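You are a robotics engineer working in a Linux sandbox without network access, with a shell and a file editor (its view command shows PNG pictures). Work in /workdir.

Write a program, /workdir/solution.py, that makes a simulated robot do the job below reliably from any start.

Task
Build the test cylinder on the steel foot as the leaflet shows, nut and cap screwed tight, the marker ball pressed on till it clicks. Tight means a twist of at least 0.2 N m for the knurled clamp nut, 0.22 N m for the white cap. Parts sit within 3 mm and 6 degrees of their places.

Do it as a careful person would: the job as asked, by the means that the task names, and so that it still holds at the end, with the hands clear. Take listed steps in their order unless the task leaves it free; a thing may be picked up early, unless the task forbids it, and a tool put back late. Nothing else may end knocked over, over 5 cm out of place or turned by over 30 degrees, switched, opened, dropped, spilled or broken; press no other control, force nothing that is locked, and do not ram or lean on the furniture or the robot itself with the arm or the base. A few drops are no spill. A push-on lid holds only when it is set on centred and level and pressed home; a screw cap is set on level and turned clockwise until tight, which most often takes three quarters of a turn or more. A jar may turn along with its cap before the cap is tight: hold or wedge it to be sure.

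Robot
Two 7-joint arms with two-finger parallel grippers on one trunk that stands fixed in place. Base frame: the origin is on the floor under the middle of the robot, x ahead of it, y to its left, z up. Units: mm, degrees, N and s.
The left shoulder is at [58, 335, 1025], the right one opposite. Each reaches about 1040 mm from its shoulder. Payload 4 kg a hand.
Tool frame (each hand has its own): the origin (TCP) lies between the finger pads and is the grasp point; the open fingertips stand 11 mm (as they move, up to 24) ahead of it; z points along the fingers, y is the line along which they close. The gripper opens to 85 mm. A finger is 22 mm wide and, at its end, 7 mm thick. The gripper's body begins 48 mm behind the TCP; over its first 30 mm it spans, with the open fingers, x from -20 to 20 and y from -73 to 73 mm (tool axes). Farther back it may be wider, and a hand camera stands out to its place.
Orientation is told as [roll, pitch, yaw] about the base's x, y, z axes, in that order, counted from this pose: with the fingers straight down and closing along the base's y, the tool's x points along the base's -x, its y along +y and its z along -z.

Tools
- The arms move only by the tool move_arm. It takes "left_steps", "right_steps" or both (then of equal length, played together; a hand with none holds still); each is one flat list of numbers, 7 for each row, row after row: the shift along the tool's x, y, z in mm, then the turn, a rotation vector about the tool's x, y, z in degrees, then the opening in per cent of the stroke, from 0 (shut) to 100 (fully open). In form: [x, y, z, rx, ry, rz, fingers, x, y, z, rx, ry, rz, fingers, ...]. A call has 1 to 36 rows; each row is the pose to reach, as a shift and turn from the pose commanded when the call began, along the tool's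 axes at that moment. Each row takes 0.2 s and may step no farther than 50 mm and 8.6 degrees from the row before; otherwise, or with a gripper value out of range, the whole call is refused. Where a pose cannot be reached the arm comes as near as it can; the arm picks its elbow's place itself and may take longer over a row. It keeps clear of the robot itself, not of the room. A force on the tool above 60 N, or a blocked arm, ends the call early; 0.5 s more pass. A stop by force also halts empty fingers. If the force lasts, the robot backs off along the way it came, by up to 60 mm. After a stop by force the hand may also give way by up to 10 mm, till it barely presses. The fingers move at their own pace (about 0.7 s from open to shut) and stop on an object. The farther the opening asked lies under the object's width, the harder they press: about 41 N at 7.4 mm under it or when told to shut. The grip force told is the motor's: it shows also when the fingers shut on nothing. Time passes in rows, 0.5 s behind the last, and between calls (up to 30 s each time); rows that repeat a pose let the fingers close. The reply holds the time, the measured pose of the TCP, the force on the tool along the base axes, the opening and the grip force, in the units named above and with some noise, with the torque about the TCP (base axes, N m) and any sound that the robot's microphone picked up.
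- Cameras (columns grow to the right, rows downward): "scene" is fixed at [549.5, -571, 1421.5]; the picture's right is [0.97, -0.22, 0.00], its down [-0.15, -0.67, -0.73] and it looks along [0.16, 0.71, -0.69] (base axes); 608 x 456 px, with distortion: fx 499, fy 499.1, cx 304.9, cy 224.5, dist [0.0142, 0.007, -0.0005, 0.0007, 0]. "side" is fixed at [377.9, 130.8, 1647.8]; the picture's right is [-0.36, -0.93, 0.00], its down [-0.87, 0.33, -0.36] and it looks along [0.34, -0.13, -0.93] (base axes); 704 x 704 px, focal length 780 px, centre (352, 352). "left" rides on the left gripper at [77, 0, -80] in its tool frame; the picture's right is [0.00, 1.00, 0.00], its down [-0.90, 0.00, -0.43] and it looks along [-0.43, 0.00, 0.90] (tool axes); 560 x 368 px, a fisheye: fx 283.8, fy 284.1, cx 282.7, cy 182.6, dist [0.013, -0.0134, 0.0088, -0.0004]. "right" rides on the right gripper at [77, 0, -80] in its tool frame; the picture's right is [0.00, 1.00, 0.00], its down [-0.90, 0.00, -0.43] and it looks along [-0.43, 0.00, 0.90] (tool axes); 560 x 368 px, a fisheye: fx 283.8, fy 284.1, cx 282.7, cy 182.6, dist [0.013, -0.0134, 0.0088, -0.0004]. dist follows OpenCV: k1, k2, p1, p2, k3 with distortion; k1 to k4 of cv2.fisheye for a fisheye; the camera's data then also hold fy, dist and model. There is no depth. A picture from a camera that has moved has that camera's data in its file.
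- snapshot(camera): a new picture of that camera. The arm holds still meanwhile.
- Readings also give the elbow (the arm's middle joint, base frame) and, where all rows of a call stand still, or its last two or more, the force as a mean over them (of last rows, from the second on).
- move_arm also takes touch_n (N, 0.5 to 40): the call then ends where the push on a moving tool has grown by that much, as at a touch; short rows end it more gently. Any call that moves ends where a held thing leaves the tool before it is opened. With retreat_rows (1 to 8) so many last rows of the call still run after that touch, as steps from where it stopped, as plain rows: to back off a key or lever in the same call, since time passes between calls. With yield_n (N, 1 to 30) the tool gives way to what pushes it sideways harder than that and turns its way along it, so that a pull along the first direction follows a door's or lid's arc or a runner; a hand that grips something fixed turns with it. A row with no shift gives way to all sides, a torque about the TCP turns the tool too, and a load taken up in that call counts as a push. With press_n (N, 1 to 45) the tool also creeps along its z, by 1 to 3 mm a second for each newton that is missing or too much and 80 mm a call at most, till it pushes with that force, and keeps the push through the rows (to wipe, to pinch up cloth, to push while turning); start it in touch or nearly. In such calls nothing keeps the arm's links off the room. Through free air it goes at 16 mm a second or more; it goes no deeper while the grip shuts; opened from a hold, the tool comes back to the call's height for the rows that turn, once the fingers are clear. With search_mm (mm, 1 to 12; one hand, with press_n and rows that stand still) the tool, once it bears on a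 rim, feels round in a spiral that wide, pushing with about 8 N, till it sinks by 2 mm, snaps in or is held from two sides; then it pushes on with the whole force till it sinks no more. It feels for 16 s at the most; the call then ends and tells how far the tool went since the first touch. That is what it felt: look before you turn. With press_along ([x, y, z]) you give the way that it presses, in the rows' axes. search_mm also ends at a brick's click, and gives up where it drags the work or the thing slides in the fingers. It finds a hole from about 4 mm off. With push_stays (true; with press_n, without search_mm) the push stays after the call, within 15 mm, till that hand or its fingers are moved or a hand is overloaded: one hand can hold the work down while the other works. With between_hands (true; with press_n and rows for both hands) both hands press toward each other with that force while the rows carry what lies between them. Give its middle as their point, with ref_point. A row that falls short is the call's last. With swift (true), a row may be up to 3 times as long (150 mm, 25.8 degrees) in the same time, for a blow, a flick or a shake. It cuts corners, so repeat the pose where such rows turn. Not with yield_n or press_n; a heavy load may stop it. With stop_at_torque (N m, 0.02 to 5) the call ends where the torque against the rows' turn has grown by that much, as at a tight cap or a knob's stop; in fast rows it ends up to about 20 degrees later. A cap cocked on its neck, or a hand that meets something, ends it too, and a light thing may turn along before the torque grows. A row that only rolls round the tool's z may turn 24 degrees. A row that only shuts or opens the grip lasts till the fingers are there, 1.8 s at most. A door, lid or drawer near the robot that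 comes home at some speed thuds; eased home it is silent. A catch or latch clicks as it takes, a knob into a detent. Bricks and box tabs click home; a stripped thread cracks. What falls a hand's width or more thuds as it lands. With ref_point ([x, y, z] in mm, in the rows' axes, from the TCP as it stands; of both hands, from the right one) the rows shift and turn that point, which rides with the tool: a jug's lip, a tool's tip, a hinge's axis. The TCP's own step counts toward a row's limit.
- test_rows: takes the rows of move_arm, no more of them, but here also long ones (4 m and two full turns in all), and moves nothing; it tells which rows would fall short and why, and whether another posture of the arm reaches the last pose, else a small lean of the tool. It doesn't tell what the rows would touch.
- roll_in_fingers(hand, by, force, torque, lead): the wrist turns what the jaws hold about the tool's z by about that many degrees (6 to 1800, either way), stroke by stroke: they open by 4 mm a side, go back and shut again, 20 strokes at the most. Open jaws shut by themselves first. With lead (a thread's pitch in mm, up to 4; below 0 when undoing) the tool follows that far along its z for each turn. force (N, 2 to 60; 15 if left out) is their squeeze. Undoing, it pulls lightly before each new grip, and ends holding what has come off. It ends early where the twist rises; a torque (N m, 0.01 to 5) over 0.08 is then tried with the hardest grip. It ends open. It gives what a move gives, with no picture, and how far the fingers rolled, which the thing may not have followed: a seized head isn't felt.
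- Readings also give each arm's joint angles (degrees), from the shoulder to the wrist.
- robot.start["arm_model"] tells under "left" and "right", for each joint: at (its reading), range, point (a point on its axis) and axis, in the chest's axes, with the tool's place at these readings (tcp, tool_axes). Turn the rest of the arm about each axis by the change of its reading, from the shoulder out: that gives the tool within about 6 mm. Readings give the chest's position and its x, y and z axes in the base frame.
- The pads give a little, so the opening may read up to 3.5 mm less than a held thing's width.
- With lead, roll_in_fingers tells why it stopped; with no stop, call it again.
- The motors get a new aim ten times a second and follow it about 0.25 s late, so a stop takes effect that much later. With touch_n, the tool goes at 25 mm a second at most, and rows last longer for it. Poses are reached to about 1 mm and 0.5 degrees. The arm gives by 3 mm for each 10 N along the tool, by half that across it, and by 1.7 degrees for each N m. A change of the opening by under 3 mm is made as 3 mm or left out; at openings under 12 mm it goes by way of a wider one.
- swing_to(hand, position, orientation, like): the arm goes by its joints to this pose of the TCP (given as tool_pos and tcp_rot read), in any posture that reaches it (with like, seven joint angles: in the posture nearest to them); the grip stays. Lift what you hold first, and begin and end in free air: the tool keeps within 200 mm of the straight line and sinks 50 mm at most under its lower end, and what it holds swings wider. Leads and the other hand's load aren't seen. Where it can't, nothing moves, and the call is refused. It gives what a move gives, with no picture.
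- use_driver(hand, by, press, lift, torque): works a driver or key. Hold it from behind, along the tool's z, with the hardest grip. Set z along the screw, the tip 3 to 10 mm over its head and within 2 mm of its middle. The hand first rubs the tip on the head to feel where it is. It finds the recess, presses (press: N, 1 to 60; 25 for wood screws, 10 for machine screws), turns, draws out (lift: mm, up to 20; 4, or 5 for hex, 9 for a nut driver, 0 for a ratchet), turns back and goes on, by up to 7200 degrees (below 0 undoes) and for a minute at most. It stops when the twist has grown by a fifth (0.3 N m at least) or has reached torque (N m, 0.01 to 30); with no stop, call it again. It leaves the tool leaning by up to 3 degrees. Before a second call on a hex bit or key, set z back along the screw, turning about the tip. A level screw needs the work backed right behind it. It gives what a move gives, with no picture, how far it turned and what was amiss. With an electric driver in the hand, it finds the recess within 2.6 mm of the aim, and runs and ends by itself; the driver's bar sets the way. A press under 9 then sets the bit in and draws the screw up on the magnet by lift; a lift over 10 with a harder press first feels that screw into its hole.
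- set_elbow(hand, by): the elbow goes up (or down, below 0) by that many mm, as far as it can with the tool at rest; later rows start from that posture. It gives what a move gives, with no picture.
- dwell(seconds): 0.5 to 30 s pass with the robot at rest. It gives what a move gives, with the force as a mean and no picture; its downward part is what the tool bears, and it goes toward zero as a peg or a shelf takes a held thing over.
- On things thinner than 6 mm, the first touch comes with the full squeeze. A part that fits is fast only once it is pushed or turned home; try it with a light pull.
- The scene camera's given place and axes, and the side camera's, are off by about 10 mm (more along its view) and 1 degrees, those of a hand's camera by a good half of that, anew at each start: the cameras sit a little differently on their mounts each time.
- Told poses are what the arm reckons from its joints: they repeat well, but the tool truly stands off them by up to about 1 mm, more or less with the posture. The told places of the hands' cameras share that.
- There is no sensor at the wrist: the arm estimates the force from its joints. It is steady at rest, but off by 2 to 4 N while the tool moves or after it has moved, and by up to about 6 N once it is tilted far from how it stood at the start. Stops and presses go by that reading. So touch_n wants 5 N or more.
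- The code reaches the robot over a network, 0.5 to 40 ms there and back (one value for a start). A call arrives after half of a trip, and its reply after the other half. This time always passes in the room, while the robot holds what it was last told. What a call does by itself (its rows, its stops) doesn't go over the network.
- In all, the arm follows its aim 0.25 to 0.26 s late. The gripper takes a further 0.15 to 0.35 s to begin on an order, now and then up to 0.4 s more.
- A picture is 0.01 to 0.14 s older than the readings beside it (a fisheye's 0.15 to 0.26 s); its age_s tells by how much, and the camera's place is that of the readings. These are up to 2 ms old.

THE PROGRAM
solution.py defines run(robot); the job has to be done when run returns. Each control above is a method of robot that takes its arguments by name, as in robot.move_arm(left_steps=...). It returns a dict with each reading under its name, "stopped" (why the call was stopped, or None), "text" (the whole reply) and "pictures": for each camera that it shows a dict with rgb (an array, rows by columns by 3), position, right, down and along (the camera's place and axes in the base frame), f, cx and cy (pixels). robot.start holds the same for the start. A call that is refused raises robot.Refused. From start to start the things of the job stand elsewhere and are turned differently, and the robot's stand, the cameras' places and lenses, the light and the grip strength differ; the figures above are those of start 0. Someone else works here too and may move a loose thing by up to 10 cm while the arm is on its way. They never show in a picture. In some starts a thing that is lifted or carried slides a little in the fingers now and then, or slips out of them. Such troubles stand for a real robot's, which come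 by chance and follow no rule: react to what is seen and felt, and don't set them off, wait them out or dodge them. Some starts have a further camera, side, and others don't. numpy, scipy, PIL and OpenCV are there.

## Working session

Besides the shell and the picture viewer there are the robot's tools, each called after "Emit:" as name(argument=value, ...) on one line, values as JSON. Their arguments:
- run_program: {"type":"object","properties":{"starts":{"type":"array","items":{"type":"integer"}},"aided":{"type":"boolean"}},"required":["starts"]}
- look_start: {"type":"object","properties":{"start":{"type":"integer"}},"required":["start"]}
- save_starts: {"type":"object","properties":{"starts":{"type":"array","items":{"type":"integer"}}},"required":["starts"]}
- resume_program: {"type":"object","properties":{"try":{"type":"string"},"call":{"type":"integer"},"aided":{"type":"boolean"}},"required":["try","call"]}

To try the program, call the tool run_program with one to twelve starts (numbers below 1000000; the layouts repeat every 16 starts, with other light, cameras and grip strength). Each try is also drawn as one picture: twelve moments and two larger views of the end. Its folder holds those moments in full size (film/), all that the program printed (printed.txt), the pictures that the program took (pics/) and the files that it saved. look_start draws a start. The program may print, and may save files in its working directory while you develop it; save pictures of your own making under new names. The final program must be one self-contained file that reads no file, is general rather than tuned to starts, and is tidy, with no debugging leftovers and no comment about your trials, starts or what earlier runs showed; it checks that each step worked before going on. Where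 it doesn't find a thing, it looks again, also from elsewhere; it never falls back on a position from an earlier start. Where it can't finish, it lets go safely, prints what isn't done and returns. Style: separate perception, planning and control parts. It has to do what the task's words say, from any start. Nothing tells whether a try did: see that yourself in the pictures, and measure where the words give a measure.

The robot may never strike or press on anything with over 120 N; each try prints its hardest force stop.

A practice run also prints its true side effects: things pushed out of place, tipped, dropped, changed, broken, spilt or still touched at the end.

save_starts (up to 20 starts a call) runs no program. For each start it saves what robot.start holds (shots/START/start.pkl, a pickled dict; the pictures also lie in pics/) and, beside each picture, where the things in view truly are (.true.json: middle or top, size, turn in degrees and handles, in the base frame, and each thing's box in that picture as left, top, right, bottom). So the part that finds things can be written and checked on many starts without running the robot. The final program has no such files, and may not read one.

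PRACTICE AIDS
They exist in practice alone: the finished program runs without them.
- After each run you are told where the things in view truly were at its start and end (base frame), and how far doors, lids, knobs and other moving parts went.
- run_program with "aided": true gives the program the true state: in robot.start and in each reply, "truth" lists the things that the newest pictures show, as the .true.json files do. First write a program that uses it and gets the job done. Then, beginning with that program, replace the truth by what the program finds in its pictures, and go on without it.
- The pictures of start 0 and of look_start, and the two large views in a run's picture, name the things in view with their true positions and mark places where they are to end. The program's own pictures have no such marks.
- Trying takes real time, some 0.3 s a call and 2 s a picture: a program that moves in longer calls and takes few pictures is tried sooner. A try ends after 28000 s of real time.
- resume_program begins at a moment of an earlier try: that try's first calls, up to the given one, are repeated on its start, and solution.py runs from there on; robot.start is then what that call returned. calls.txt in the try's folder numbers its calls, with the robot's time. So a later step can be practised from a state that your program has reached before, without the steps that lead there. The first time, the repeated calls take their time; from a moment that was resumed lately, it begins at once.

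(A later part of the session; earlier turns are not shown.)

```bash
cd /workdir; cat src/c_spot.py src/d_world.py
```

```text
# ---------- finding and naming the parts ----------

def middle(kind, pose):
    return pose.to_base((kind.shape.sphere[1] if kind.shape.sphere else kind.shape.height / 2) * UP)


def resting(kind, x, y, table, rise=90, heading=0.0):
    """A part at rest with its middle over (x, y). Its axis rises by `rise` toward `heading`."""
    shape, c, s = kind.shape, np.cos(np.radians(rise)), np.sin(np.radians(rise))
    depths = [radius * c - z * s for radius, low, high in shape.tiers for z in (low, high)]
    depths += [shape.sphere[0] - shape.sphere[1] * s] if shape.sphere else []
    pose = Pose(np.array([x, y, table + max(depths)]), axes_about(c * level(heading) + s * UP))
    return pose.shifted((pose.place - middle(kind, pose)) * (1, 1, 0))


def settled(kind, pose, table):
    """The resting pose that is nearest to a pose."""
    axis = pose.axes[:, 2]
    rise = min(kind.stances, key=lambda stance: abs(90 - stance - angle_between(axis, UP)))
    return resting(kind, *middle(kind, pose)[:2], table, rise, heading_of(axis))


def is_upright(pose):
    return pose.axes[2, 2] > 0.9


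def is_plumb(pose):
    return abs(pose.axes[2, 2]) > 0.99


def table_ways(kind, pose):
    """How a part at rest on the table may differ from this pose."""
    return SLIDE if is_plumb(pose) else freedom([(10, 0, 0), (0, 10, 0)], [20 * UP], middle(kind, pose))


def hull_of(pixels):
    return cv2.convexHull(np.asarray(pixels, np.float32))


def centroid(hull):
    moments = cv2.moments(hull)
    return np.array([moments["m10"], moments["m01"]]) / max(moments["m00"], 1e-6)


def silhouette(view, kind, pose):
    """The convex outline of a part. A rod mirrors the table, so it is left out."""
    points = [circle(r, z, 20)[0] for r, low, high in kind.shape.tiers if r > 5 for z in (low, high)]
    if kind.shape.sphere:
        points.append(outline(Shape((), sphere=kind.shape.sphere), pose.to_own(view.camera.place))[0])
    return hull_of(view.project(pose.to_base(np.vstack(points))))


def lobes(contour):
    """The stretches of a contour that bulge out between two notches, as where a part touches something else."""
    z = contour @ (1, 1j)
    bend = np.angle((np.roll(z, -5) - z) * np.conj(z - np.roll(z, 5)), deg=True) + np.linspace(0, 0.01, len(z))
    notches = np.flatnonzero((bend > 35) & (bend == maximum_filter1d(bend, 9, mode="wrap")))
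    for skip in range(1, min(len(notches), 4)):
        for first, last in zip(notches, np.roll(notches, -skip)):
            length = (last - first) % len(z)
            if abs(z[last] - z[first]) < 0.55 * length:
                yield np.roll(contour, -first, axis=0)[:length + 1]


def blobs(view, table, cut=False):
    """The patches of one colour class that could be a part, as (class, convex outline); with `cut` also lobes."""
    for hue, mask in view.hues.items():
        mask = cv2.morphologyEx(mask.astype(np.uint8), cv2.MORPH_OPEN, np.ones((3, 3), np.uint8))
        if hue == "blue":       # bridges the logger's label
            mask = cv2.morphologyEx(mask, cv2.MORPH_CLOSE, np.ones((7, 7), np.uint8))
        contours = [contour[:, 0] for contour in cv2.findContours(mask, cv2.RETR_LIST, cv2.CHAIN_APPROX_NONE)[0]]
        for pixels in contours + [lobe for contour in contours if cut for lobe in lobes(contour)]:
            if cv2.contourArea(pixels, True) > -60 or pixels.min() < 1 or np.any(pixels.max(0) > view.size - 2):
                continue
            hull = hull_of(pixels)
            distance = np.linalg.norm(view.on_level(centroid(hull), table) - view.camera.place)
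            if distance < 600 and cv2.contourArea(hull) < (170 * view.focal[0] / distance) ** 2:
                yield hue, hull


def lay_on_blob(view, kind, hull, table, rise=90, heading=0.0):
    """The resting pose in which a part covers a blob best, and their overlap."""
    pose = resting(kind, 0, 0, table, rise, heading)
    height = min(middle(kind, pose)[2], table + 13) if kind is FOOT else middle(kind, pose)[2]
    aim = view.on_level(centroid(hull), height)
    pose = pose.shifted(aim * (1, 1, 0))
    for _ in range(2):
        pose = pose.shifted(aim - view.on_level(centroid(silhouette(view, kind, pose)), height))
    model = silhouette(view, kind, pose)
    areas = cv2.contourArea(hull), cv2.contourArea(model)
    shared = min(cv2.intersectConvexConvex(hull, model)[0], *areas)
    return pose, shared / (sum(areas) - shared)


def shade_at(view, pose, points):
    return float(np.median(view.at(view.shade, view.project(pose.to_base(points)))))


def face_points(kind, pose):
    """Points of a part, in its frame, that an eye above it sees on its main surface."""
    shape, upward = kind.shape, pose.axes[2, 2]
    if shape.sphere or abs(upward) < 0.9:
        return circle(2.5, shape.sphere[1] if shape.sphere else shape.height / 2, 6)[0]
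    faces = [(radius, z) for radius, low, high in shape.tiers if radius > 5 for z in (low, high)]
    radius, z = max(faces, key=lambda face: upward * face[1])
    return circle((radius + shape.bore) / 2, z, 12)[0]


def is_gone(view, kind, pose):
    """Whether the view shows bare table where a part should be."""
    pixels = view.project(pose.to_base(face_points(kind, pose)))
    return np.mean(view.shows(pixels) & view.at(view.table, pixels)) > 0.8


def has_colour(view, kind, pose):
    points = face_points(kind, pose)
    pixels = view.project(pose.to_base(points))
    return (np.mean(view.at(view.hues[kind.hue], pixels)) > 0.5
            and 0.8 * kind.shade[0] <= shade_at(view, pose, points) <= 1.3 * kind.shade[1])


def looks_right(view, kind, pose):
    """1 where the brightness of a part's faces is that of its kind, less where it isn't."""
    shape, shade = kind.shape, shade_at(view, pose, face_points(kind, pose))
    if shape.sphere:
        marked = is_plumb(pose) or shade_at(view, pose, circle(2, 3.0, 6)[0]) < 0.55
    elif is_plumb(pose):
        marked = not shape.bore or shade_at(view, pose, circle(1, shape.height * is_upright(pose), 4)[0]) < 0.8 * shade
    else:
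        shade, marked = 1.15 * shade, True
    return (1.0 if kind.shade[0] <= shade <= kind.shade[1] else 0.4) * (1.0 if marked else 0.5)


def likely_poses(view, kind, hull, table, rise):
    """The likeliest few poses, with their overlaps, in which a part in this stance covers a blob."""
    def worth(heading):
        pose, overlap = lay_on_blob(view, kind, hull, table, rise, heading)
        return overlap * looks_right(view, kind, pose)

    if abs(rise) == 90:
        return [lay_on_blob(view, kind, hull, table, rise)]
    best = sorted(range(0, 180 if kind.reversible else 360, 30), key=worth)[-1 if kind is BALL else -4:]
    for step in (10, 4):
        best = [max((heading - step, heading, heading + step), key=worth) for heading in best]
    return [lay_on_blob(view, kind, hull, table, rise, heading) for heading in best]


@dataclass
class Sighting:
    """One blob in one view, with a score and a pose for each kind that it may be."""
    view: View
    guesses: dict

    @property
    def place(self):
        kind = max(self.guesses, key=lambda k: self.guesses[k][0])
        return middle(kind, self.guesses[kind][1])[:2]

    def score(self, kind):
        return self.guesses.get(kind, (0.0,))[0]


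def sightings(view, table, kinds=KINDS, fallen=()):
    """All that the view shows of these kinds; the `fallen` ones may rest in any of their stances."""
    found = []
    for hue, hull in blobs(view, table, cut=bool(fallen)):
        guesses = {}
        for kind in (k for k in kinds if k.hue == hue):
            if lay_on_blob(view, kind, hull, table)[1] < (0.15 if kind in fallen else 0.3):
                continue
            stances = kind.stances if kind in fallen else kind.stances[:1]
            for pose, overlap in (laid for rise in stances for laid in likely_poses(view, kind, hull, table, rise)):
                fit = fit_outline(view, kind.shape, pose, table_ways(kind, pose), 3.0)
                score = overlap * fit.support * looks_right(view, kind, fit.pose)
                if fit.seen > 0.6 and score > guesses.get(kind, (0.15,))[0]:
                    guesses[kind] = score, fit.pose
        if guesses:
            found.append(Sighting(view, guesses))
    return found


def name_parts(seen, wanted):
    """Groups sightings by place and gives each wanted kind its group, or None."""
    groups = []
    for sighting in sorted(seen, key=lambda s: -max(guess[0] for guess in s.guesses.values())):
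        near = [g for g in groups if np.linalg.norm(g[0].place - sighting.place) < 32]
        if not near:
            groups.append([sighting])
        elif all(s.view is not sighting.view for s in near[0]):
            near[0].append(sighting)
    scores = np.array([[sum(s.score(kind) for s in group) / (len(group) + 0.5) for group in groups]
                       for kind in wanted]).reshape(len(wanted), len(groups))
    # Other kits have knobs that are much like the small parts, but this kit lies together.
    sure = [groups[row.argmax()][0].place for kind, row in zip(wanted, scores)
            if kind.shape.radius > 15 and len(row) and row.max() > 0.4]
    if len(sure) > 3:
        apart = np.array([min(np.linalg.norm(g[0].place - place) for place in sure) for g in groups])
        scores = scores * np.interp(apart, (200, 400), (1.0, 0.6))
    named = [None] * len(wanted)
    for i, j in zip(*linear_sum_assignment(-scores)):
        if scores[i, j] > 0.28:
            named[i] = [s for s in groups[j] if s.score(wanted[i]) > 0.2]
    return named


# ---------- calibration ----------

def mount_from_pads(views):
    """A camera's true pose in the tool frame, judged by the open fingers; or None."""
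    best, its_view = Fit(None, 0.0, 0.0), None
    for view in views:
        ways = freedom(10 * np.eye(3), np.eye(3), view.tool.place)
        for depth in sorted(np.arange(-27, 28, 3), key=abs):
            fit = fit_outline(view, pad_edges(), view.tool.shifted(depth * view.camera.axes[:, 2]), ways, 36.0)
            if fit.support > 0.5:
                fit = fit_outline(view, pad_edges(), fit.pose, ways, 3.0)
            if fit.support > best.support:
                best, its_view = fit, view
            if best.support > 0.96:
                break
        if best.support > 0.96:
            break
    return best.pose.inverse().times(its_view.camera) if best.support > 0.8 else None


def calibrate(tracks, mounts, table, sure):
    """Refines the cameras' mounts and the table's height on parts that several views show.

    `tracks` holds (kind, [(view, pose)]) for parts that stood still; `sure` holds the sides whose mount
    the pads have told. Returns the mounts and the height.
    """
    sides = list(SIDES)
    marks, by_view = [], {}
    for kind, looks in tracks:
        height = kind.shape.sphere[0] if kind is BALL else max(t[2] for t in kind.shape.tiers if t[0] > 5)
        for side in sides:
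            own = [(view, middle(kind, pose) if kind is BALL else pose.to_base(height * UP))
                   for view, pose in looks if view.side == side]
            if len(own) > 1:
                for view, point in own:
                    by_view.setdefault(view, []).append((len(marks), view.project(point)))
                marks.append([*np.median([point[:2] for _, point in own], axis=0), height])
    marks = np.array(marks).reshape(-1, 3)
    pads = np.array([0.0, 38.0, 98.0])          # where the pads are in a camera's frame: it turns about them
    likely = np.concatenate([[0.4, 0.4, 0.4, 0.35, 0.15, 0.15] if side in sure
                             else [10, 10, 15, 1, 1, 1] for side in sides] + [[30.0], [0.25] * 3 * len(by_view)])

    def refined(x):
        return {side: mounts[side].times(Pose(shift + pads - turn(rotvec) @ pads, turn(rotvec)))
                for side, (shift, rotvec) in zip(sides, x[:12].reshape(2, 2, 3))}

    def residuals(x):
        points = marks + np.column_stack([x[len(likely):].reshape(-1, 2), np.full(len(marks), table + x[12])])
        cameras, errors = refined(x), x[13:len(likely)].reshape(-1, 3)
        misses = [view.project(points[[mark for mark, _ in own]], view.tool.times(cameras[view.side]).shifted(error))
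                  - [pixel for _, pixel in own] for (view, own), error in zip(by_view.items(), errors)]
        return np.concatenate([miss.ravel() / 0.3 for miss in misses] + [x[:len(likely)] / likely])

    x = least_squares(residuals, np.zeros(len(likely) + 2 * len(marks)), loss="soft_l1", max_nfev=12).x
    return refined(x), table + x[12]


# ---------- what is known of the table and of the parts ----------

ROUNDING = 2.0      # their rounded edges make held parts look this much farther than they are


class TableMap:
    """Where the table top is bare, and how high foreign things (such as the leaflet) may stand on it."""
    CELL = 10.0
    CORNER = np.array([300.0, -900.0])
    COUNT = (100, 180)

    def __init__(self, views, height, parts):
        self.cells = np.moveaxis(np.indices(self.COUNT), 0, -1) * self.CELL + self.CORNER
        points = np.dstack([self.cells, np.full(self.COUNT, height)])
        bare = np.zeros(self.COUNT, bool)
        for view in views:
            pixels = view.project(points)
            near = np.linalg.norm(points - view.camera.place, axis=-1) < 650
            bare |= near & view.shows(pixels) & view.at(view.table, pixels)
        for part in parts:
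            bare |= np.linalg.norm(self.cells - part.place[:2], axis=-1) < part.kind.shape.radius + 15
        bare = cv2.morphologyEx(bare.astype(np.uint8), cv2.MORPH_OPEN, np.ones((3, 3), np.uint8))
        _, labels, sizes, _ = cv2.connectedComponentsWithStats(bare)
        bare = (labels == 1 + sizes[1:, cv2.CC_STAT_AREA].argmax()).astype(np.uint8)
        top = cv2.fillConvexPoly(np.zeros_like(bare), cv2.convexHull(cv2.findNonZero(bare)), 1)
        covered = cv2.morphologyEx(top & (1 - bare), cv2.MORPH_OPEN, np.ones((3, 3), np.uint8))
        depth = self.CELL * cv2.distanceTransform(covered, cv2.DIST_L2, 3)
        self.heights = np.where(covered, height + np.minimum(2.5 * depth, 300), -np.inf)
        self.bare = bare + cv2.erode(bare, np.ones((3, 3), np.uint8))      # 1 next to a foreign thing, 2 farther off
        self.room = self.CELL * cv2.distanceTransform(top & (1 - covered), cv2.DIST_L2, 3)

    def at(self, layer, points):
        index = np.round((points[..., :2] - self.CORNER) / self.CELL).clip(0, np.subtract(self.COUNT, 1)).astype(int)
        return layer[index[..., 0], index[..., 1]]

    def safety(self, place):
        """From 0 at the table's edge to 1 where a part that falls is likely to stay on the table."""
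        return min(self.at(self.room, place) / 70.0, 1.0)


@dataclass(eq=False)
class Part:
    kind: Kind
    seat: float                 # how high over the table it ends
    pose: Pose = None           # None while it isn't known where the part lies
    place: np.ndarray = None    # where its middle was last
    seen_in: View = None
    sought: bool = False        # whether a search has been made since it was last seen
    fell: bool = False

    @property
    def rest(self):
        """How high it stands when it is set on, before any screwing."""
        return self.seat + (self.kind.thread.travel if self.kind.thread else 0.0)

    def set(self, pose, view=None):
        self.pose, self.place, self.seen_in, self.sought = pose, middle(self.kind, pose), view, False

    @contextmanager
    def supposed_at(self, pose):
        """Lets plans be made as if the part lay in another pose or, with None, wasn't there."""
        known, self.pose = self.pose, pose
        yield
        self.pose = known


class World:
    """The table, the loose parts, and the assembly: the foot with all that is built on it."""

    def __init__(self):
        self.table = NOMINAL_TABLE
        self.map = None
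        self.parts = [Part(kind, seat) for kind, seat in LEAFLET]
        self.foot = self.parts[0]
        self.built = {}         # part: its height over the table
        self.carried = None

    def loose(self):
        return [part for part in self.parts[1:] if part not in self.built and part is not self.carried]

    def lost(self):
        return [part for part in [self.foot] + self.loose() if part.pose is None]

    def assembly(self, but=None):
        built = [(part.kind, z) for part, z in self.built.items() if part is not but]
        tiers, kinds = FOOT.shape.tiers + sum((kind.shape.raised(z) for kind, z in built), ()), dict(built)
        sphere = (BALL.shape.sphere[0], BALL.shape.sphere[1] + kinds[BALL]) if BALL in kinds else ()
        return Shape(tiers, SLEEVE.shape.bore if SLEEVE in kinds and CAP not in kinds else 0.0, sphere)

    def top(self):
        return self.table + self.assembly().height

    def on_foot(self, height):
        return standing(*self.foot.place[:2], self.table + height)

    def shape_of(self, part):
        return self.assembly() if part is self.foot else part.kind.shape

    def solids(self, but=None):
        """The shape and pose of all that stands on the table."""
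        return [(self.shape_of(part), part.pose) for part in [self.foot] + self.loose()
                if part is not but and part.pose is not None]

    def survey(self, views):
        """Finds the parts, the table's height and the cameras' mounts, which it returns."""
        own = {side: [view for view in views[::-1] if view.side == side] for side in SIDES}
        by_pads = {side: mount_from_pads(own[side]) for side in SIDES}
        mounts = {side: by_pads[side] or own[side][0].told_mount for side in SIDES}
        kinds = [part.kind for part in self.parts]
        for view in views:
            view.set_mount(mounts[view.side])
        named = name_parts([sighting for view in views for sighting in sightings(view, self.table)], kinds)
        tracks = [(kind, [(s.view, s.guesses[kind][1]) for s in group if s.score(kind) > 0.45])
                  for kind, group in zip(kinds, named) if group]
        mounts, self.table = calibrate(tracks, mounts, self.table, [side for side in SIDES if by_pads[side]])
        for view in views:
            view.set_mount(mounts[view.side])
        named = name_parts([sighting for view in views for sighting in sightings(view, self.table)], kinds)
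        for part, group in zip(self.parts, named):
            if group:
                best = max(group, key=lambda sighting: sighting.score(part.kind))
                part.set(best.guesses[part.kind][1])
        return mounts

    def observe(self, view, in_hand=()):
        """Brings the places of all parts that the view shows up to date."""
        doubtful = []
        for part in [self.foot] + self.loose():
            if part.pose is not None and np.linalg.norm(part.place - view.camera.place) < 480:
                fit = fit_outline(view, self.shape_of(part), part.pose, table_ways(part.kind, part.pose), 7.0,
                                  [*self.solids(but=part), *in_hand])
                if fit.seen > 0.4 and fit.support > part.kind.support:
                    part.set(fit.pose, view)
                elif is_gone(view, part.kind, part.pose):
                    part.pose = None
                elif fit.seen > 0.7:
                    doubtful.append(part)
        sought = self.lost() + doubtful
        if self.foot in sought and self.built:
            sought.remove(self.foot)
            self._recognise_assembly(view, in_hand)
        if sought:
            self._recognise(view, sought)

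    def _is_taken(self, place, but):
        return any(np.linalg.norm(part.place[:2] - place) < part.kind.shape.radius + 5
                   for part in [self.foot] + self.loose() if part is not but and part.pose is not None)

    def _is_covered(self, view, part, pose):
        """Whether the things that are known would hide much of a part in this pose."""
        points = pose.to_base(face_points(part.kind, pose))
        return any(hidden_by(shape, its_pose.to_own(points), its_pose.to_own(view.camera.place)).mean() > 0.3
                   for shape, its_pose in self.solids(but=part))

    def _recognise(self, view, sought):
        hues = {part.kind.hue for part in sought}
        seen = sightings(view, self.table, [kind for kind in KINDS if kind.hue in hues],
                         [part.kind for part in sought if part.fell])
        for part in sought:
            def worth(sighting):
                score = sighting.score(part.kind)
                if (score < 0.85 * max(map(sighting.score, sighting.guesses)) or self._is_taken(sighting.place, part)
                        or self._is_covered(view, part, sighting.guesses[part.kind][1])):
                    return 0.0
                if part.place is None:
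                    apart = min((np.linalg.norm(sighting.place - other.place[:2]) for other in self.parts
                                 if other.place is not None), default=0.0)
                    return score * np.interp(apart, (200, 400), (1.0, 0.5))
                away = np.linalg.norm(sighting.place - part.place[:2])
                trust = ((0.0, 0.0), (1.0, 0.0), (1.0, 0.7))[self.map.at(self.map.bare, sighting.place)]
                return score * np.interp(away, (150, 500), trust)

            best = max(seen, key=worth, default=None)
            if best and worth(best) > 0.35:
                part.set(best.guesses[part.kind][1], view)

    def _recognise_assembly(self, view, in_hand):
        """Looks for the assembly by its highest coloured part."""
        mark, height = [(part.kind, z) for part, z in self.built.items() if part.kind.hue != "plain"][-1]
        fits = []
        for hue, hull in blobs(view, self.table):
            xy = lay_on_blob(view, mark, hull, self.table + height)[0].place[:2]
            if hue == mark.hue and not self._is_taken(xy, self.foot):
                fits.append(fit_outline(view, self.assembly(), standing(*xy, self.table), SLIDE, 9.0, in_hand))
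        best = max((fit for fit in fits if fit.seen > 0.5), key=lambda fit: fit.support, default=None)
        if best and best.support > 0.5:
            self.foot.set(best.pose, view)

    def find_on_foot(self, view, part):
        """The pose of a part that the view shows on the assembly, wherever it sits along the axis; or None."""
        below = self.assembly(but=part)
        blockers = [] if part.kind is SLEEVE else [(below, self.foot.pose)]
        ways = freedom([(0.7, 0, 0), (0, 0.7, 0), 5 * UP])
        fits = [fit_outline(view, part.kind.shape, self.on_foot(height), ways, 3.0, blockers)
                for height in np.arange(part.seat, below.height + 1, 5.0)]
        fits = [fit for fit in fits if fit.seen > 0.4 and fit.support > 0.5 and has_colour(view, part.kind, fit.pose)]
        return max(fits, key=lambda fit: fit.support).pose if fits else None

    def sight_past(self, view, in_hand):
        """Refines the assembly's place on what shows of it past the sleeve that is held over it."""
        fit = fit_outline(view, self.assembly(), self.foot.pose, freedom([(1, 0, 0), (0, 1, 0)]), 3.0, in_hand)
        if fit.support > 0.5:
            self.foot.set(fit.pose, view)


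def hold_in(view, kind, hold):
    """A carried part's pose in the tool frame, as the view shows it; or None. `hold` is how it sat before."""
    x, y, z = view.tool.axes.T
    pose = view.tool.times(hold)
    sight = unit(middle(kind, pose) - view.camera.place)
    still = fit_outline(view, kind.shape, pose, freedom([2 * np.cross(y, sight), y, 0.1 * sight]), 4.0)
    ways = freedom([6 * x, y, 6 * z], [10 * y, 3 * z], middle(kind, pose))
    slid = max((fit_outline(view, kind.shape, pose.shifted(depth * sight), ways, reach)
                for depth, reach in ((0, 4.0), (0, 16.0), (10, 16.0))), key=lambda fit: fit.support)
    slid.pose = slid.pose.shifted(-ROUNDING * sight)
    shift = middle(kind, slid.pose) - middle(kind, still.pose)
    has_slid = np.linalg.norm(shift) > 2.5 or angle_between(slid.pose.axes[:, 2], pose.axes[:, 2]) > 3
    best = slid if shift @ sight > -1.5 and slid.support > still.support + (0.05 if has_slid else 0.3) else still
    if kind is SLEEVE and best.support < 0.5:
        best = max(best, swung_in(view, kind, hold), key=lambda fit: fit.support)
    return view.tool.inverse().times(best.pose) if best.support > 0.8 * kind.support else None


def swung_in(view, kind, hold):
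    """The fit of a long part that has swung far about the line between the pads."""
    x, y, z = view.tool.axes.T
    pivot, fits = (fingertip(kind.width) - 8) * UP, []
    ways = freedom([6 * x, y, 6 * z], [10 * y, 3 * z], view.tool.to_base(pivot))
    for swing in (turn((0, angle, 0)) for angle in range(-60, 61, 10)):
        pose = view.tool.times(Pose(pivot - swing @ pivot, swing)).times(hold)
        fits.append(fit_outline(view, kind.shape, fit_outline(view, kind.shape, pose, ways, 12.0).pose, ways, 4.0))
    return max((fit for fit in fits if fit.support > 0.6), key=lambda fit: fit.support, default=Fit(None, 0.0, 0.0))
```

```bash
cd /workdir; cat src/e_plan.py
```

```text
# ======================================================================================
# Planning
# ======================================================================================

UPPER_ARM, FOREARM, HAND_LENGTH = 420.8, 314.4, 309.5
HOVER = 100.0       # the hand stops and looks this high over a grasp
HOLDER_TILT = 62.0  # the hand that holds the foot leans this far, to keep under the one that screws
HOLDER_OPENING = 66.0
HOLDER_DEPTH = 6.0  # and its pads reach this far past the foot's axis
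PUSH = 50.0         # how far a part is pushed that no hand can get at


@lru_cache(maxsize=None)
def hand_points(opening):
    """Points on the hand, its cameras and the wrist, in the tool frame."""
    boxes = finger_boxes(opening) + [((-57, -30), (-22, 22), (-112, -74)), ((66, 97), (-11, 11), (-105, -75)),
                                     ((35, 74), (-46, 46), (-157, -130))]
    wrist = [circle(38 if z > -240 else 48, z, 16)[0] for z in range(-75, -360, -18)]
    return np.vstack([box_surface(box, 11) for box in boxes] + wrist)


def bounding_points(shape, pose):
    """Points on the cylinder that encloses a solid."""
    heights = np.linspace(0, shape.height, int(shape.height / 20) + 2)
    return pose.to_base(np.vstack([circle(shape.radius, z, 12)[0] for z in heights]))


class Obstacles:
    """All that stands on the table, as upright columns, and the map of the foreign things."""

    def __init__(self, world, but=None):
        self.map, self.table = world.map, world.table
        columns = []
        for shape, pose in world.solids(but):
            if is_upright(pose):
                tiers = shape.tiers + (((shape.sphere[0], 0, shape.height),) if shape.sphere else ())
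                columns += [(*pose.place[:2], radius, pose.place[2] + top) for radius, _, top in tiers]
            else:
                points = bounding_points(shape, pose)
                top = points[:, 2].max()
                columns += [(*point[:2], 2.0, top) for point in points]
                columns.append((*points.mean(0)[:2], min(shape.radius, shape.height / 2), top))
        self.columns = np.array(columns).reshape(-1, 4)

    def gap(self, points):
        """The least room between these points and the obstacles."""
        aside = np.hypot(points[:, :1] - self.columns[:, 0], points[:, 1:2] - self.columns[:, 1]) - self.columns[:, 2]
        above = points[:, 2:] - self.columns[:, 3]
        gap = np.where((aside > 0) & (above > 0), np.hypot(aside, above), np.maximum(aside, above)).min(initial=999)
        return min(gap, (points[:, 2] - self.map.at(self.map.heights, points)).min()) if self.map else gap

    def room(self, points):
        """The least room between these points and the obstacles or the table."""
        return min(self.gap(points), points[:, 2].min() - self.table)


class Reach:
    """What one arm reaches."""

    def __init__(self, side, shoulder):
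        self.side, self.shoulder = side, shoulder

    def bearing(self, place):
        return heading_of(place - self.shoulder)

    def margin(self, *tools):
        """How far these tool poses lie, at least, inside the arm's reach and the wrist's range."""
        margins = []
        for tool in tools:
            to_wrist = tool.place - HAND_LENGTH * tool.axes[:, 2] - self.shoulder
            span = np.linalg.norm(to_wrist)
            along = to_wrist / span
            drop = np.arccos(np.clip((span ** 2 + FOREARM ** 2 - UPPER_ARM ** 2) / (2 * span * FOREARM), -1, 1))
            forearm = np.cos(drop) * along - np.sin(drop) * unit(UP - along[2] * along)
            margins += [span - 285, 727 - span, 3 * (115 - angle_between(forearm, tool.axes[:, 2]))]
        return min(margins)

    def worth(self, tools, obstacles=None, points=None):
        """How good a series of tool poses is, of which the first is the lowest; -inf if it won't do."""
        margin = self.margin(*tools)
        if margin < 0:
            return -np.inf
        gap = obstacles.gap(tools[0].to_base(points)) if obstacles else 20.0
        skew = abs(wrap(facing(tools[0].axes) - self.bearing(tools[0].place)))
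        return min(gap, 20.0) + min(margin, 50.0) / 5 - skew / 10 if gap > 2.5 else -np.inf

    def headings(self, place, spread=90):
        return self.bearing(place) + np.arange(-spread, spread + 1, 7.5)

    def station(self):
        """Where the hand waits, clear of the table and of the other arm."""
        sign = SIDES[self.side]
        return Pose(self.shoulder + 490 * level(35 * sign) - 25 * UP, lean(35 * sign, 10))

    def within(self, place):
        """The point at the same height and bearing where the hand can lean most ways."""
        return self.shoulder + 530 * level(self.bearing(place)) + (place - self.shoulder)[2] * UP

    def aloft(self, place):
        """A pose on the way to `place` that is high enough for the arm to change its posture."""
        return Pose(self.shoulder + 570 * level(self.bearing(place)) + 105 * UP, lean(self.bearing(place), 25))


def best_of(options):
    """The option of the highest worth, from (worth, option) pairs; None if none will do."""
    worth, option = max(options, key=lambda pair: pair[0], default=(-np.inf, None))
    return option if np.isfinite(worth) else None


def cornered(place, heading, tilt, opening):
    """The tool pose in which the low corner of the pads lies at `place`."""
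    axes = lean(heading, tilt)
    return Pose(place - axes @ (-11.0 * np.sign(tilt), 0.0, fingertip(opening)), axes)


def grip_on(kind, heading, tilt):
    """The tool's pose in a part's frame. The pads' low corner lies on the axis, so the bore stays free."""
    if kind.shape.sphere:
        axes = lean(heading, tilt)
        return Pose(kind.shape.sphere[1] * UP - axes @ (0.0, 0.0, fingertip(kind.width) - 10.0), axes)
    return cornered(kind.grip_height * UP, heading, tilt, kind.width)


def carrying(hold, place, heading):
    """The tool pose, with this heading, in which a held part stands upright at `place`."""
    axis = hold.axes[:, 2]
    across = unit(np.array([0.0, 1.0, 0.0]) - axis[1] * axis)
    wanted = level(heading - 90)
    axes = np.column_stack([np.cross(wanted, UP), wanted, UP]) @ np.array([np.cross(across, axis), across, axis])
    return Pose(place - axes @ hold.place, axes)


def viewpoint(world, heading, kind=None, hold=None):
    """The tool pose from which the assembly shows beyond the fingers, and beyond a part that they hold.

    With a part, the hand stands off to one side where that keeps the part over the table.
    """
    axes = lean(heading, 45)
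    lowest = ((hand_points(60) if kind is None else bounding_points(kind.shape, hold)) @ axes.T)[:, 2].min()
    short = 75.0 if kind is None else 170.0 if kind is SLEEVE else 110.0
    places = [world.foot.place - short * level(heading + aside) for aside in (0, 25, -25, 50, -50)]
    place = places[0] if kind is None else max(places, key=world.map.safety)
    return Pose(np.array([place[0], place[1], world.top() + 20 - lowest]), axes)


def plan_inspection(world, reach, heading, tried):
    """The viewpoint that is nearest to a heading and well aside from the headings already tried."""
    return best_of((reach.worth([viewpoint(world, other)]) - abs(wrap(other - heading)) / 5, viewpoint(world, other))
                   for other in reach.headings(world.foot.place, 75)
                   if all(abs(wrap(other - earlier)) > 25 for earlier in tried))


def plan_delivery(world, reach, part, hold):
    """The worth of the best heading from which this arm can set a held part on the assembly, and that heading."""
    obstacles, points = Obstacles(world, but=world.foot), hand_points(part.kind.width + 16)
    seat = world.on_foot(part.rest).place
    over = np.array([seat[0], seat[1], world.top() + 10])

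    def worth(heading):
        tools = [carrying(hold, seat, heading), carrying(hold, over, heading),
                 viewpoint(world, heading, part.kind, hold)]
        return reach.worth(tools, obstacles, points) + 8 * world.map.safety(tools[2].place)

    return max((worth(heading), heading) for heading in reach.headings(seat, 75))


@dataclass
class Grasp:
    side: str
    grip: Pose          # the tool's pose in the frame of the part as it lies
    hold: Pose          # the part's pose in the tool frame, with the end up that is to be up
    opening: float
    delivers: bool      # whether it can be set on the assembly from this grasp, by this arm


def grips_on(kind, pose, reach, table, delivering):
    """Tool poses that take a part, each with the part's pose as it counts for that grip, and a penalty."""
    if is_upright(pose):
        for tilt in (45, 54, 62) if delivering else (45, 62, 20, -25):
            for heading in reach.headings(pose.place, 90 if tilt > 40 else 180):
                yield pose.times(grip_on(kind, heading, tilt)), pose, abs(tilt - 45) / 1.5
    elif pose.axes[2, 2] > -0.5:
        flipped = pose.times(Pose(kind.shape.height * UP, np.diag([1.0, -1.0, -1.0])))
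        ends = (pose, flipped) if kind.reversible else (pose,)
        tilts = (90 - kind.stances[0], 68, 55) if kind is BALL else (62, 50)
        for end_up, tilt, roll in product(ends, tilts, (0, 14, -14, 28, -28)):
            grip = grip_on(kind, heading_of(-end_up.axes[2]) + roll, tilt)
            yield end_up.times(grip), end_up, (90 - tilt + abs(roll)) / 2
    if not delivering and not is_upright(pose):     # it is taken as it lies, to be laid down in a better way
        under, toward = np.array([*middle(kind, pose)[:2], table + 2]), heading_of(pose.axes[:, 2])
        headings = reach.headings(under, 180) if is_plumb(pose) else (toward, toward + 180)
        for heading, tilt in product(headings, (45, 25, -25, -45)):
            tool = cornered(under, heading, tilt, kind.width)
            if any(footings(kind, tool.inverse().times(pose))):
                yield tool, pose, 0.0


def footings(kind, hold):
    """The ways to lay a held part down, as it was laid out first, each as the table's pose in the tool frame."""
    axis = hold.axes[:, 2]
    aside = unit(np.cross((0.0, 1.0, 0.0), axis))
    for rise, sign in ((rise, sign) for rise in kind.stances[:2] for sign in (1, -1)[:1 if rise == 90 else 2]):
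        up = np.sin(np.radians(rise)) * axis + sign * np.cos(np.radians(rise)) * aside
        footing = Pose(middle(kind, hold) - middle(kind, resting(kind, 0, 0, 0, rise))[2] * up, axes_about(up))
        if footing.to_own(hand_points(kind.width))[:, 2].min() > -3:
            yield footing


def plan_grasp(world, reaches, part, favoured):
    """The best grasp on a loose part: if possible one from which it can be set on without a regrasp."""
    obstacles = Obstacles(world, but=part)
    for delivering in (True, False):
        for spare in (18, 9):
            options, opening = [], part.kind.width + spare
            shutting = np.vstack([hand_points(opening), hand_points(part.kind.width)])
            for reach in reaches:
                deliveries = {}
                for tool, pose, penalty in grips_on(part.kind, part.pose, reach, world.table, delivering):
                    lowest = tool.to_base(shutting)[:, 2].min() - world.table
                    if lowest < -2:
                        continue
                    tool = tool.shifted(max(0.0, 1.5 - lowest) * UP)
                    hold = tool.inverse().times(pose)
                    worth = reach.worth([tool, tool.shifted(HOVER * UP)], obstacles, hand_points(opening))
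                    if delivering and np.isfinite(worth):
                        if penalty not in deliveries:
                            deliveries[penalty] = plan_delivery(world, reach, part, hold)[0]
                        worth += deliveries[penalty] / 2
                    options.append((worth - penalty + 4 * (reach.side == favoured),
                                    Grasp(reach.side, part.pose.inverse().times(tool), hold, opening, delivering)))
            if best_of(options):
                return best_of(options)
    return None


def plan_push(world, reaches, part, purpose):
    """The side, and the first and last pose, of a shut hand that pushes a part aside; or None.

    Best is a push after which `purpose` finds a plan; next comes one into the open and toward the robot.
    """
    others, everything = Obstacles(world, but=part), Obstacles(world)
    body, points = bounding_points(part.kind.shape, part.pose), hand_points(0)
    options = []
    for way in range(0, 360, 15):
        along = level(way)
        before, under_way, after = (others.gap(body + share * PUSH * along) for share in (0.0, 0.3, 1.0))
        if under_way < min(before, 0.0) or after < 15 or world.map.safety(part.place + PUSH * along) < 0.5:
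            continue
        rolling = abs(np.cross(along, part.pose.axes[:, 2])[2])
        with part.supposed_at(part.pose.shifted(PUSH * along)):
            gain = 60 * bool(purpose()) + min(after, 40.0) / 2 - 20 * along[0] - 30 * rolling
        behind = part.place + (((body - part.place) @ along).min() - 18) * along
        for tilt, quarter in product((0, 20, 45), (0, 90, 180, 270)):
            start = cornered(np.array([*behind[:2], world.table + 3]), way + quarter, tilt, 0)
            end = start.shifted((PUSH + 10) * along)
            if min(others.gap(tool.to_base(points)) for tool in between(start, end, 0.0, 20.0)) > 2:
                options += [(gain + reach.worth([start, start.shifted(HOVER * UP), end], everything, points),
                             (reach.side, start, end)) for reach in reaches]
    return best_of(options)


def set_down_poses(world, reach, kind, hold, near):
    """Tool poses that lay a held part on a bare spot of the table, the closest to `near` first."""
    obstacles = Obstacles(world)
    points = np.vstack([hand_points(kind.width + 18), bounding_points(kind.shape, hold)])
    spots = world.map.cells[::2, ::2][world.map.room[::2, ::2] > 70]
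    spots = np.column_stack([spots, np.full(len(spots), world.table)])
    spots = spots[np.argsort(np.linalg.norm(spots[:, :2] - near[:2], axis=1))]
    for footing, spot in product(footings(kind, hold), spots):
        if obstacles.gap(spot[None]) > kind.shape.radius + 35 and obstacles.gap(spot[None] + 100 * UP) > 110:
            tools = [carrying(footing, spot, heading) for heading in reach.headings(spot, 180)[::3]]
            rated = [(reach.worth([tool, tool.shifted(HOVER * UP)], obstacles, points), tool) for tool in tools]
            yield from (tool for worth, tool in sorted(rated, key=lambda pair: -pair[0]) if np.isfinite(worth))


def plan_set_down(world, reaches, reach, hold, near):
    """A tool pose that lays the carried part down, if possible so that the next grasp can set it on; or None."""
    part = world.carried
    tools = list(islice(set_down_poses(world, reach, part.kind, hold, near), 50))

    def is_handy(tool):
        with part.supposed_at(settled(part.kind, tool.times(hold), world.table)):
            grasp = plan_grasp(world, reaches, part, None)
        return grasp and grasp.delivers

    return next(filter(is_handy, tools), tools[0] if tools else None)


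def screwing_pose(world, part, reach):
    """The tool pose, straight down, that takes a nut or cap on the assembly by its rim."""
    height = world.built[part] + part.kind.thread.grip_height + fingertip(part.kind.width)
    place = world.on_foot(height).place
    return Pose(place, lean(reach.bearing(place), 0))


def plan_holding(world, reach):
    """The tool pose in which this arm holds the foot by its base."""
    obstacles = Obstacles(world, but=world.foot)
    tools = [world.foot.pose.times(grip_on(FOOT, heading, HOLDER_TILT)).shifted(HOLDER_DEPTH * level(heading))
             for heading in reach.headings(world.foot.place, 75)]
    return best_of((reach.worth([tool, tool.shifted(2 * HOVER * UP)], obstacles, hand_points(HOLDER_OPENING)), tool)
                   for tool in tools)


def plan_look(world, reach, place):
    """The worth of the best tool pose from which the camera shows the table around `place`, and that pose."""
    options = []
    for tilt, short in ((20, 60.0), (45, 170.0)):
        for heading in reach.headings(place, 60)[::2]:
            tool = Pose(np.array([*(place[:2] - short * level(heading)[:2]), world.table + 235]), lean(heading, tilt))
            options.append((reach.worth([tool], Obstacles(world), hand_points(FULL_OPENING)) - tilt / 10, tool))
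    return max(options, key=lambda option: option[0])


def search_places(world, around):
    """Places on the table to look at, the nearest to `around` first."""
    grid = [np.array([x, y, world.table]) for x in (580.0, 800.0) for y in np.arange(-480.0, 481.0, 240.0)]
    if around is None:
        return grid[::-1]
    near = [around + 110 * level(heading) for heading in (180, 60, -60)]
    return [around] + near + sorted(grid, key=lambda place: np.linalg.norm(place - around))


def between(start, goal, swing, step):
    """The poses on the straight way to a goal, at most a row's shift and turn apart.

    `swing` is the change of heading, which may be the long way round.
    """
    rest = rotvec_of((turn(swing * UP) @ start.axes).T @ goal.axes)
    shift, angle = goal.place - start.place, np.hypot(1.1 * swing, 1.5 * np.linalg.norm(rest))
    count = max(1, int(np.ceil(max(np.linalg.norm(shift) / step, angle / 8.3))))
    return [Pose(start.place + share * shift, turn(share * swing * UP) @ start.axes @ turn(share * rest))
            for share in np.arange(1, count + 1) / count]


def low_corner(obstacles, reach, points, start, goal, swing):
    """The pose under a higher goal to which a load can be carried level, if there is one."""
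    corner = goal.shifted((start.place[2] - goal.place[2]) * UP)
    way = between(start, corner, swing, 20.0)
    is_clear = all(obstacles.room(tool.to_base(points)) > 28 for tool in way) and reach.margin(*way) > 0
    return corner if goal.place[2] > start.place[2] + 30 and is_clear else None


def plan_way(obstacles, reach, points, start, goal, swing):
    """The poses of a way from one tool pose to another.

    It is straight if that is clear, else over the top; a hand that can't turn on its way turns nearer the shoulder.
    """
    def room(tool):
        return obstacles.room(tool.to_base(points))

    enough = min(30.0, room(start), room(goal)) - 2
    options = []
    for turns_apart, height in product((False, True), [0.0, *(obstacles.table + np.arange(150.0, 400.0, 35.0))]):
        up, across = (tool.shifted(max(0.0, height - tool.place[2]) * UP) for tool in (start, goal))
        legs = [(up, across, swing)]
        if turns_apart:
            place = reach.within((up.place + across.place) / 2)
            before, after = Pose(place, start.axes), Pose(place, goal.axes)
            legs = [(up, before, 0.0), (before, after, swing), (after, across, 0.0)]
        checked = [tool for leg in legs for tool in between(*leg, 20.0)]
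        worth = min(min(map(room, checked)) - enough, 0.0) + min(reach.margin(*checked) + 10, 0.0) / 3
        way = [tool for leg in legs for tool in between(*leg, 45.0)]
        if up.place[2] > start.place[2]:
            way = between(start, up, 0.0, 45.0) + way
        if across.place[2] > goal.place[2]:
            way = way + between(across, goal, 0.0, 40.0)
        if worth == 0:
            return way
        options.append((worth - height / 200 - 2 * turns_apart, way))
    return best_of(options)
```

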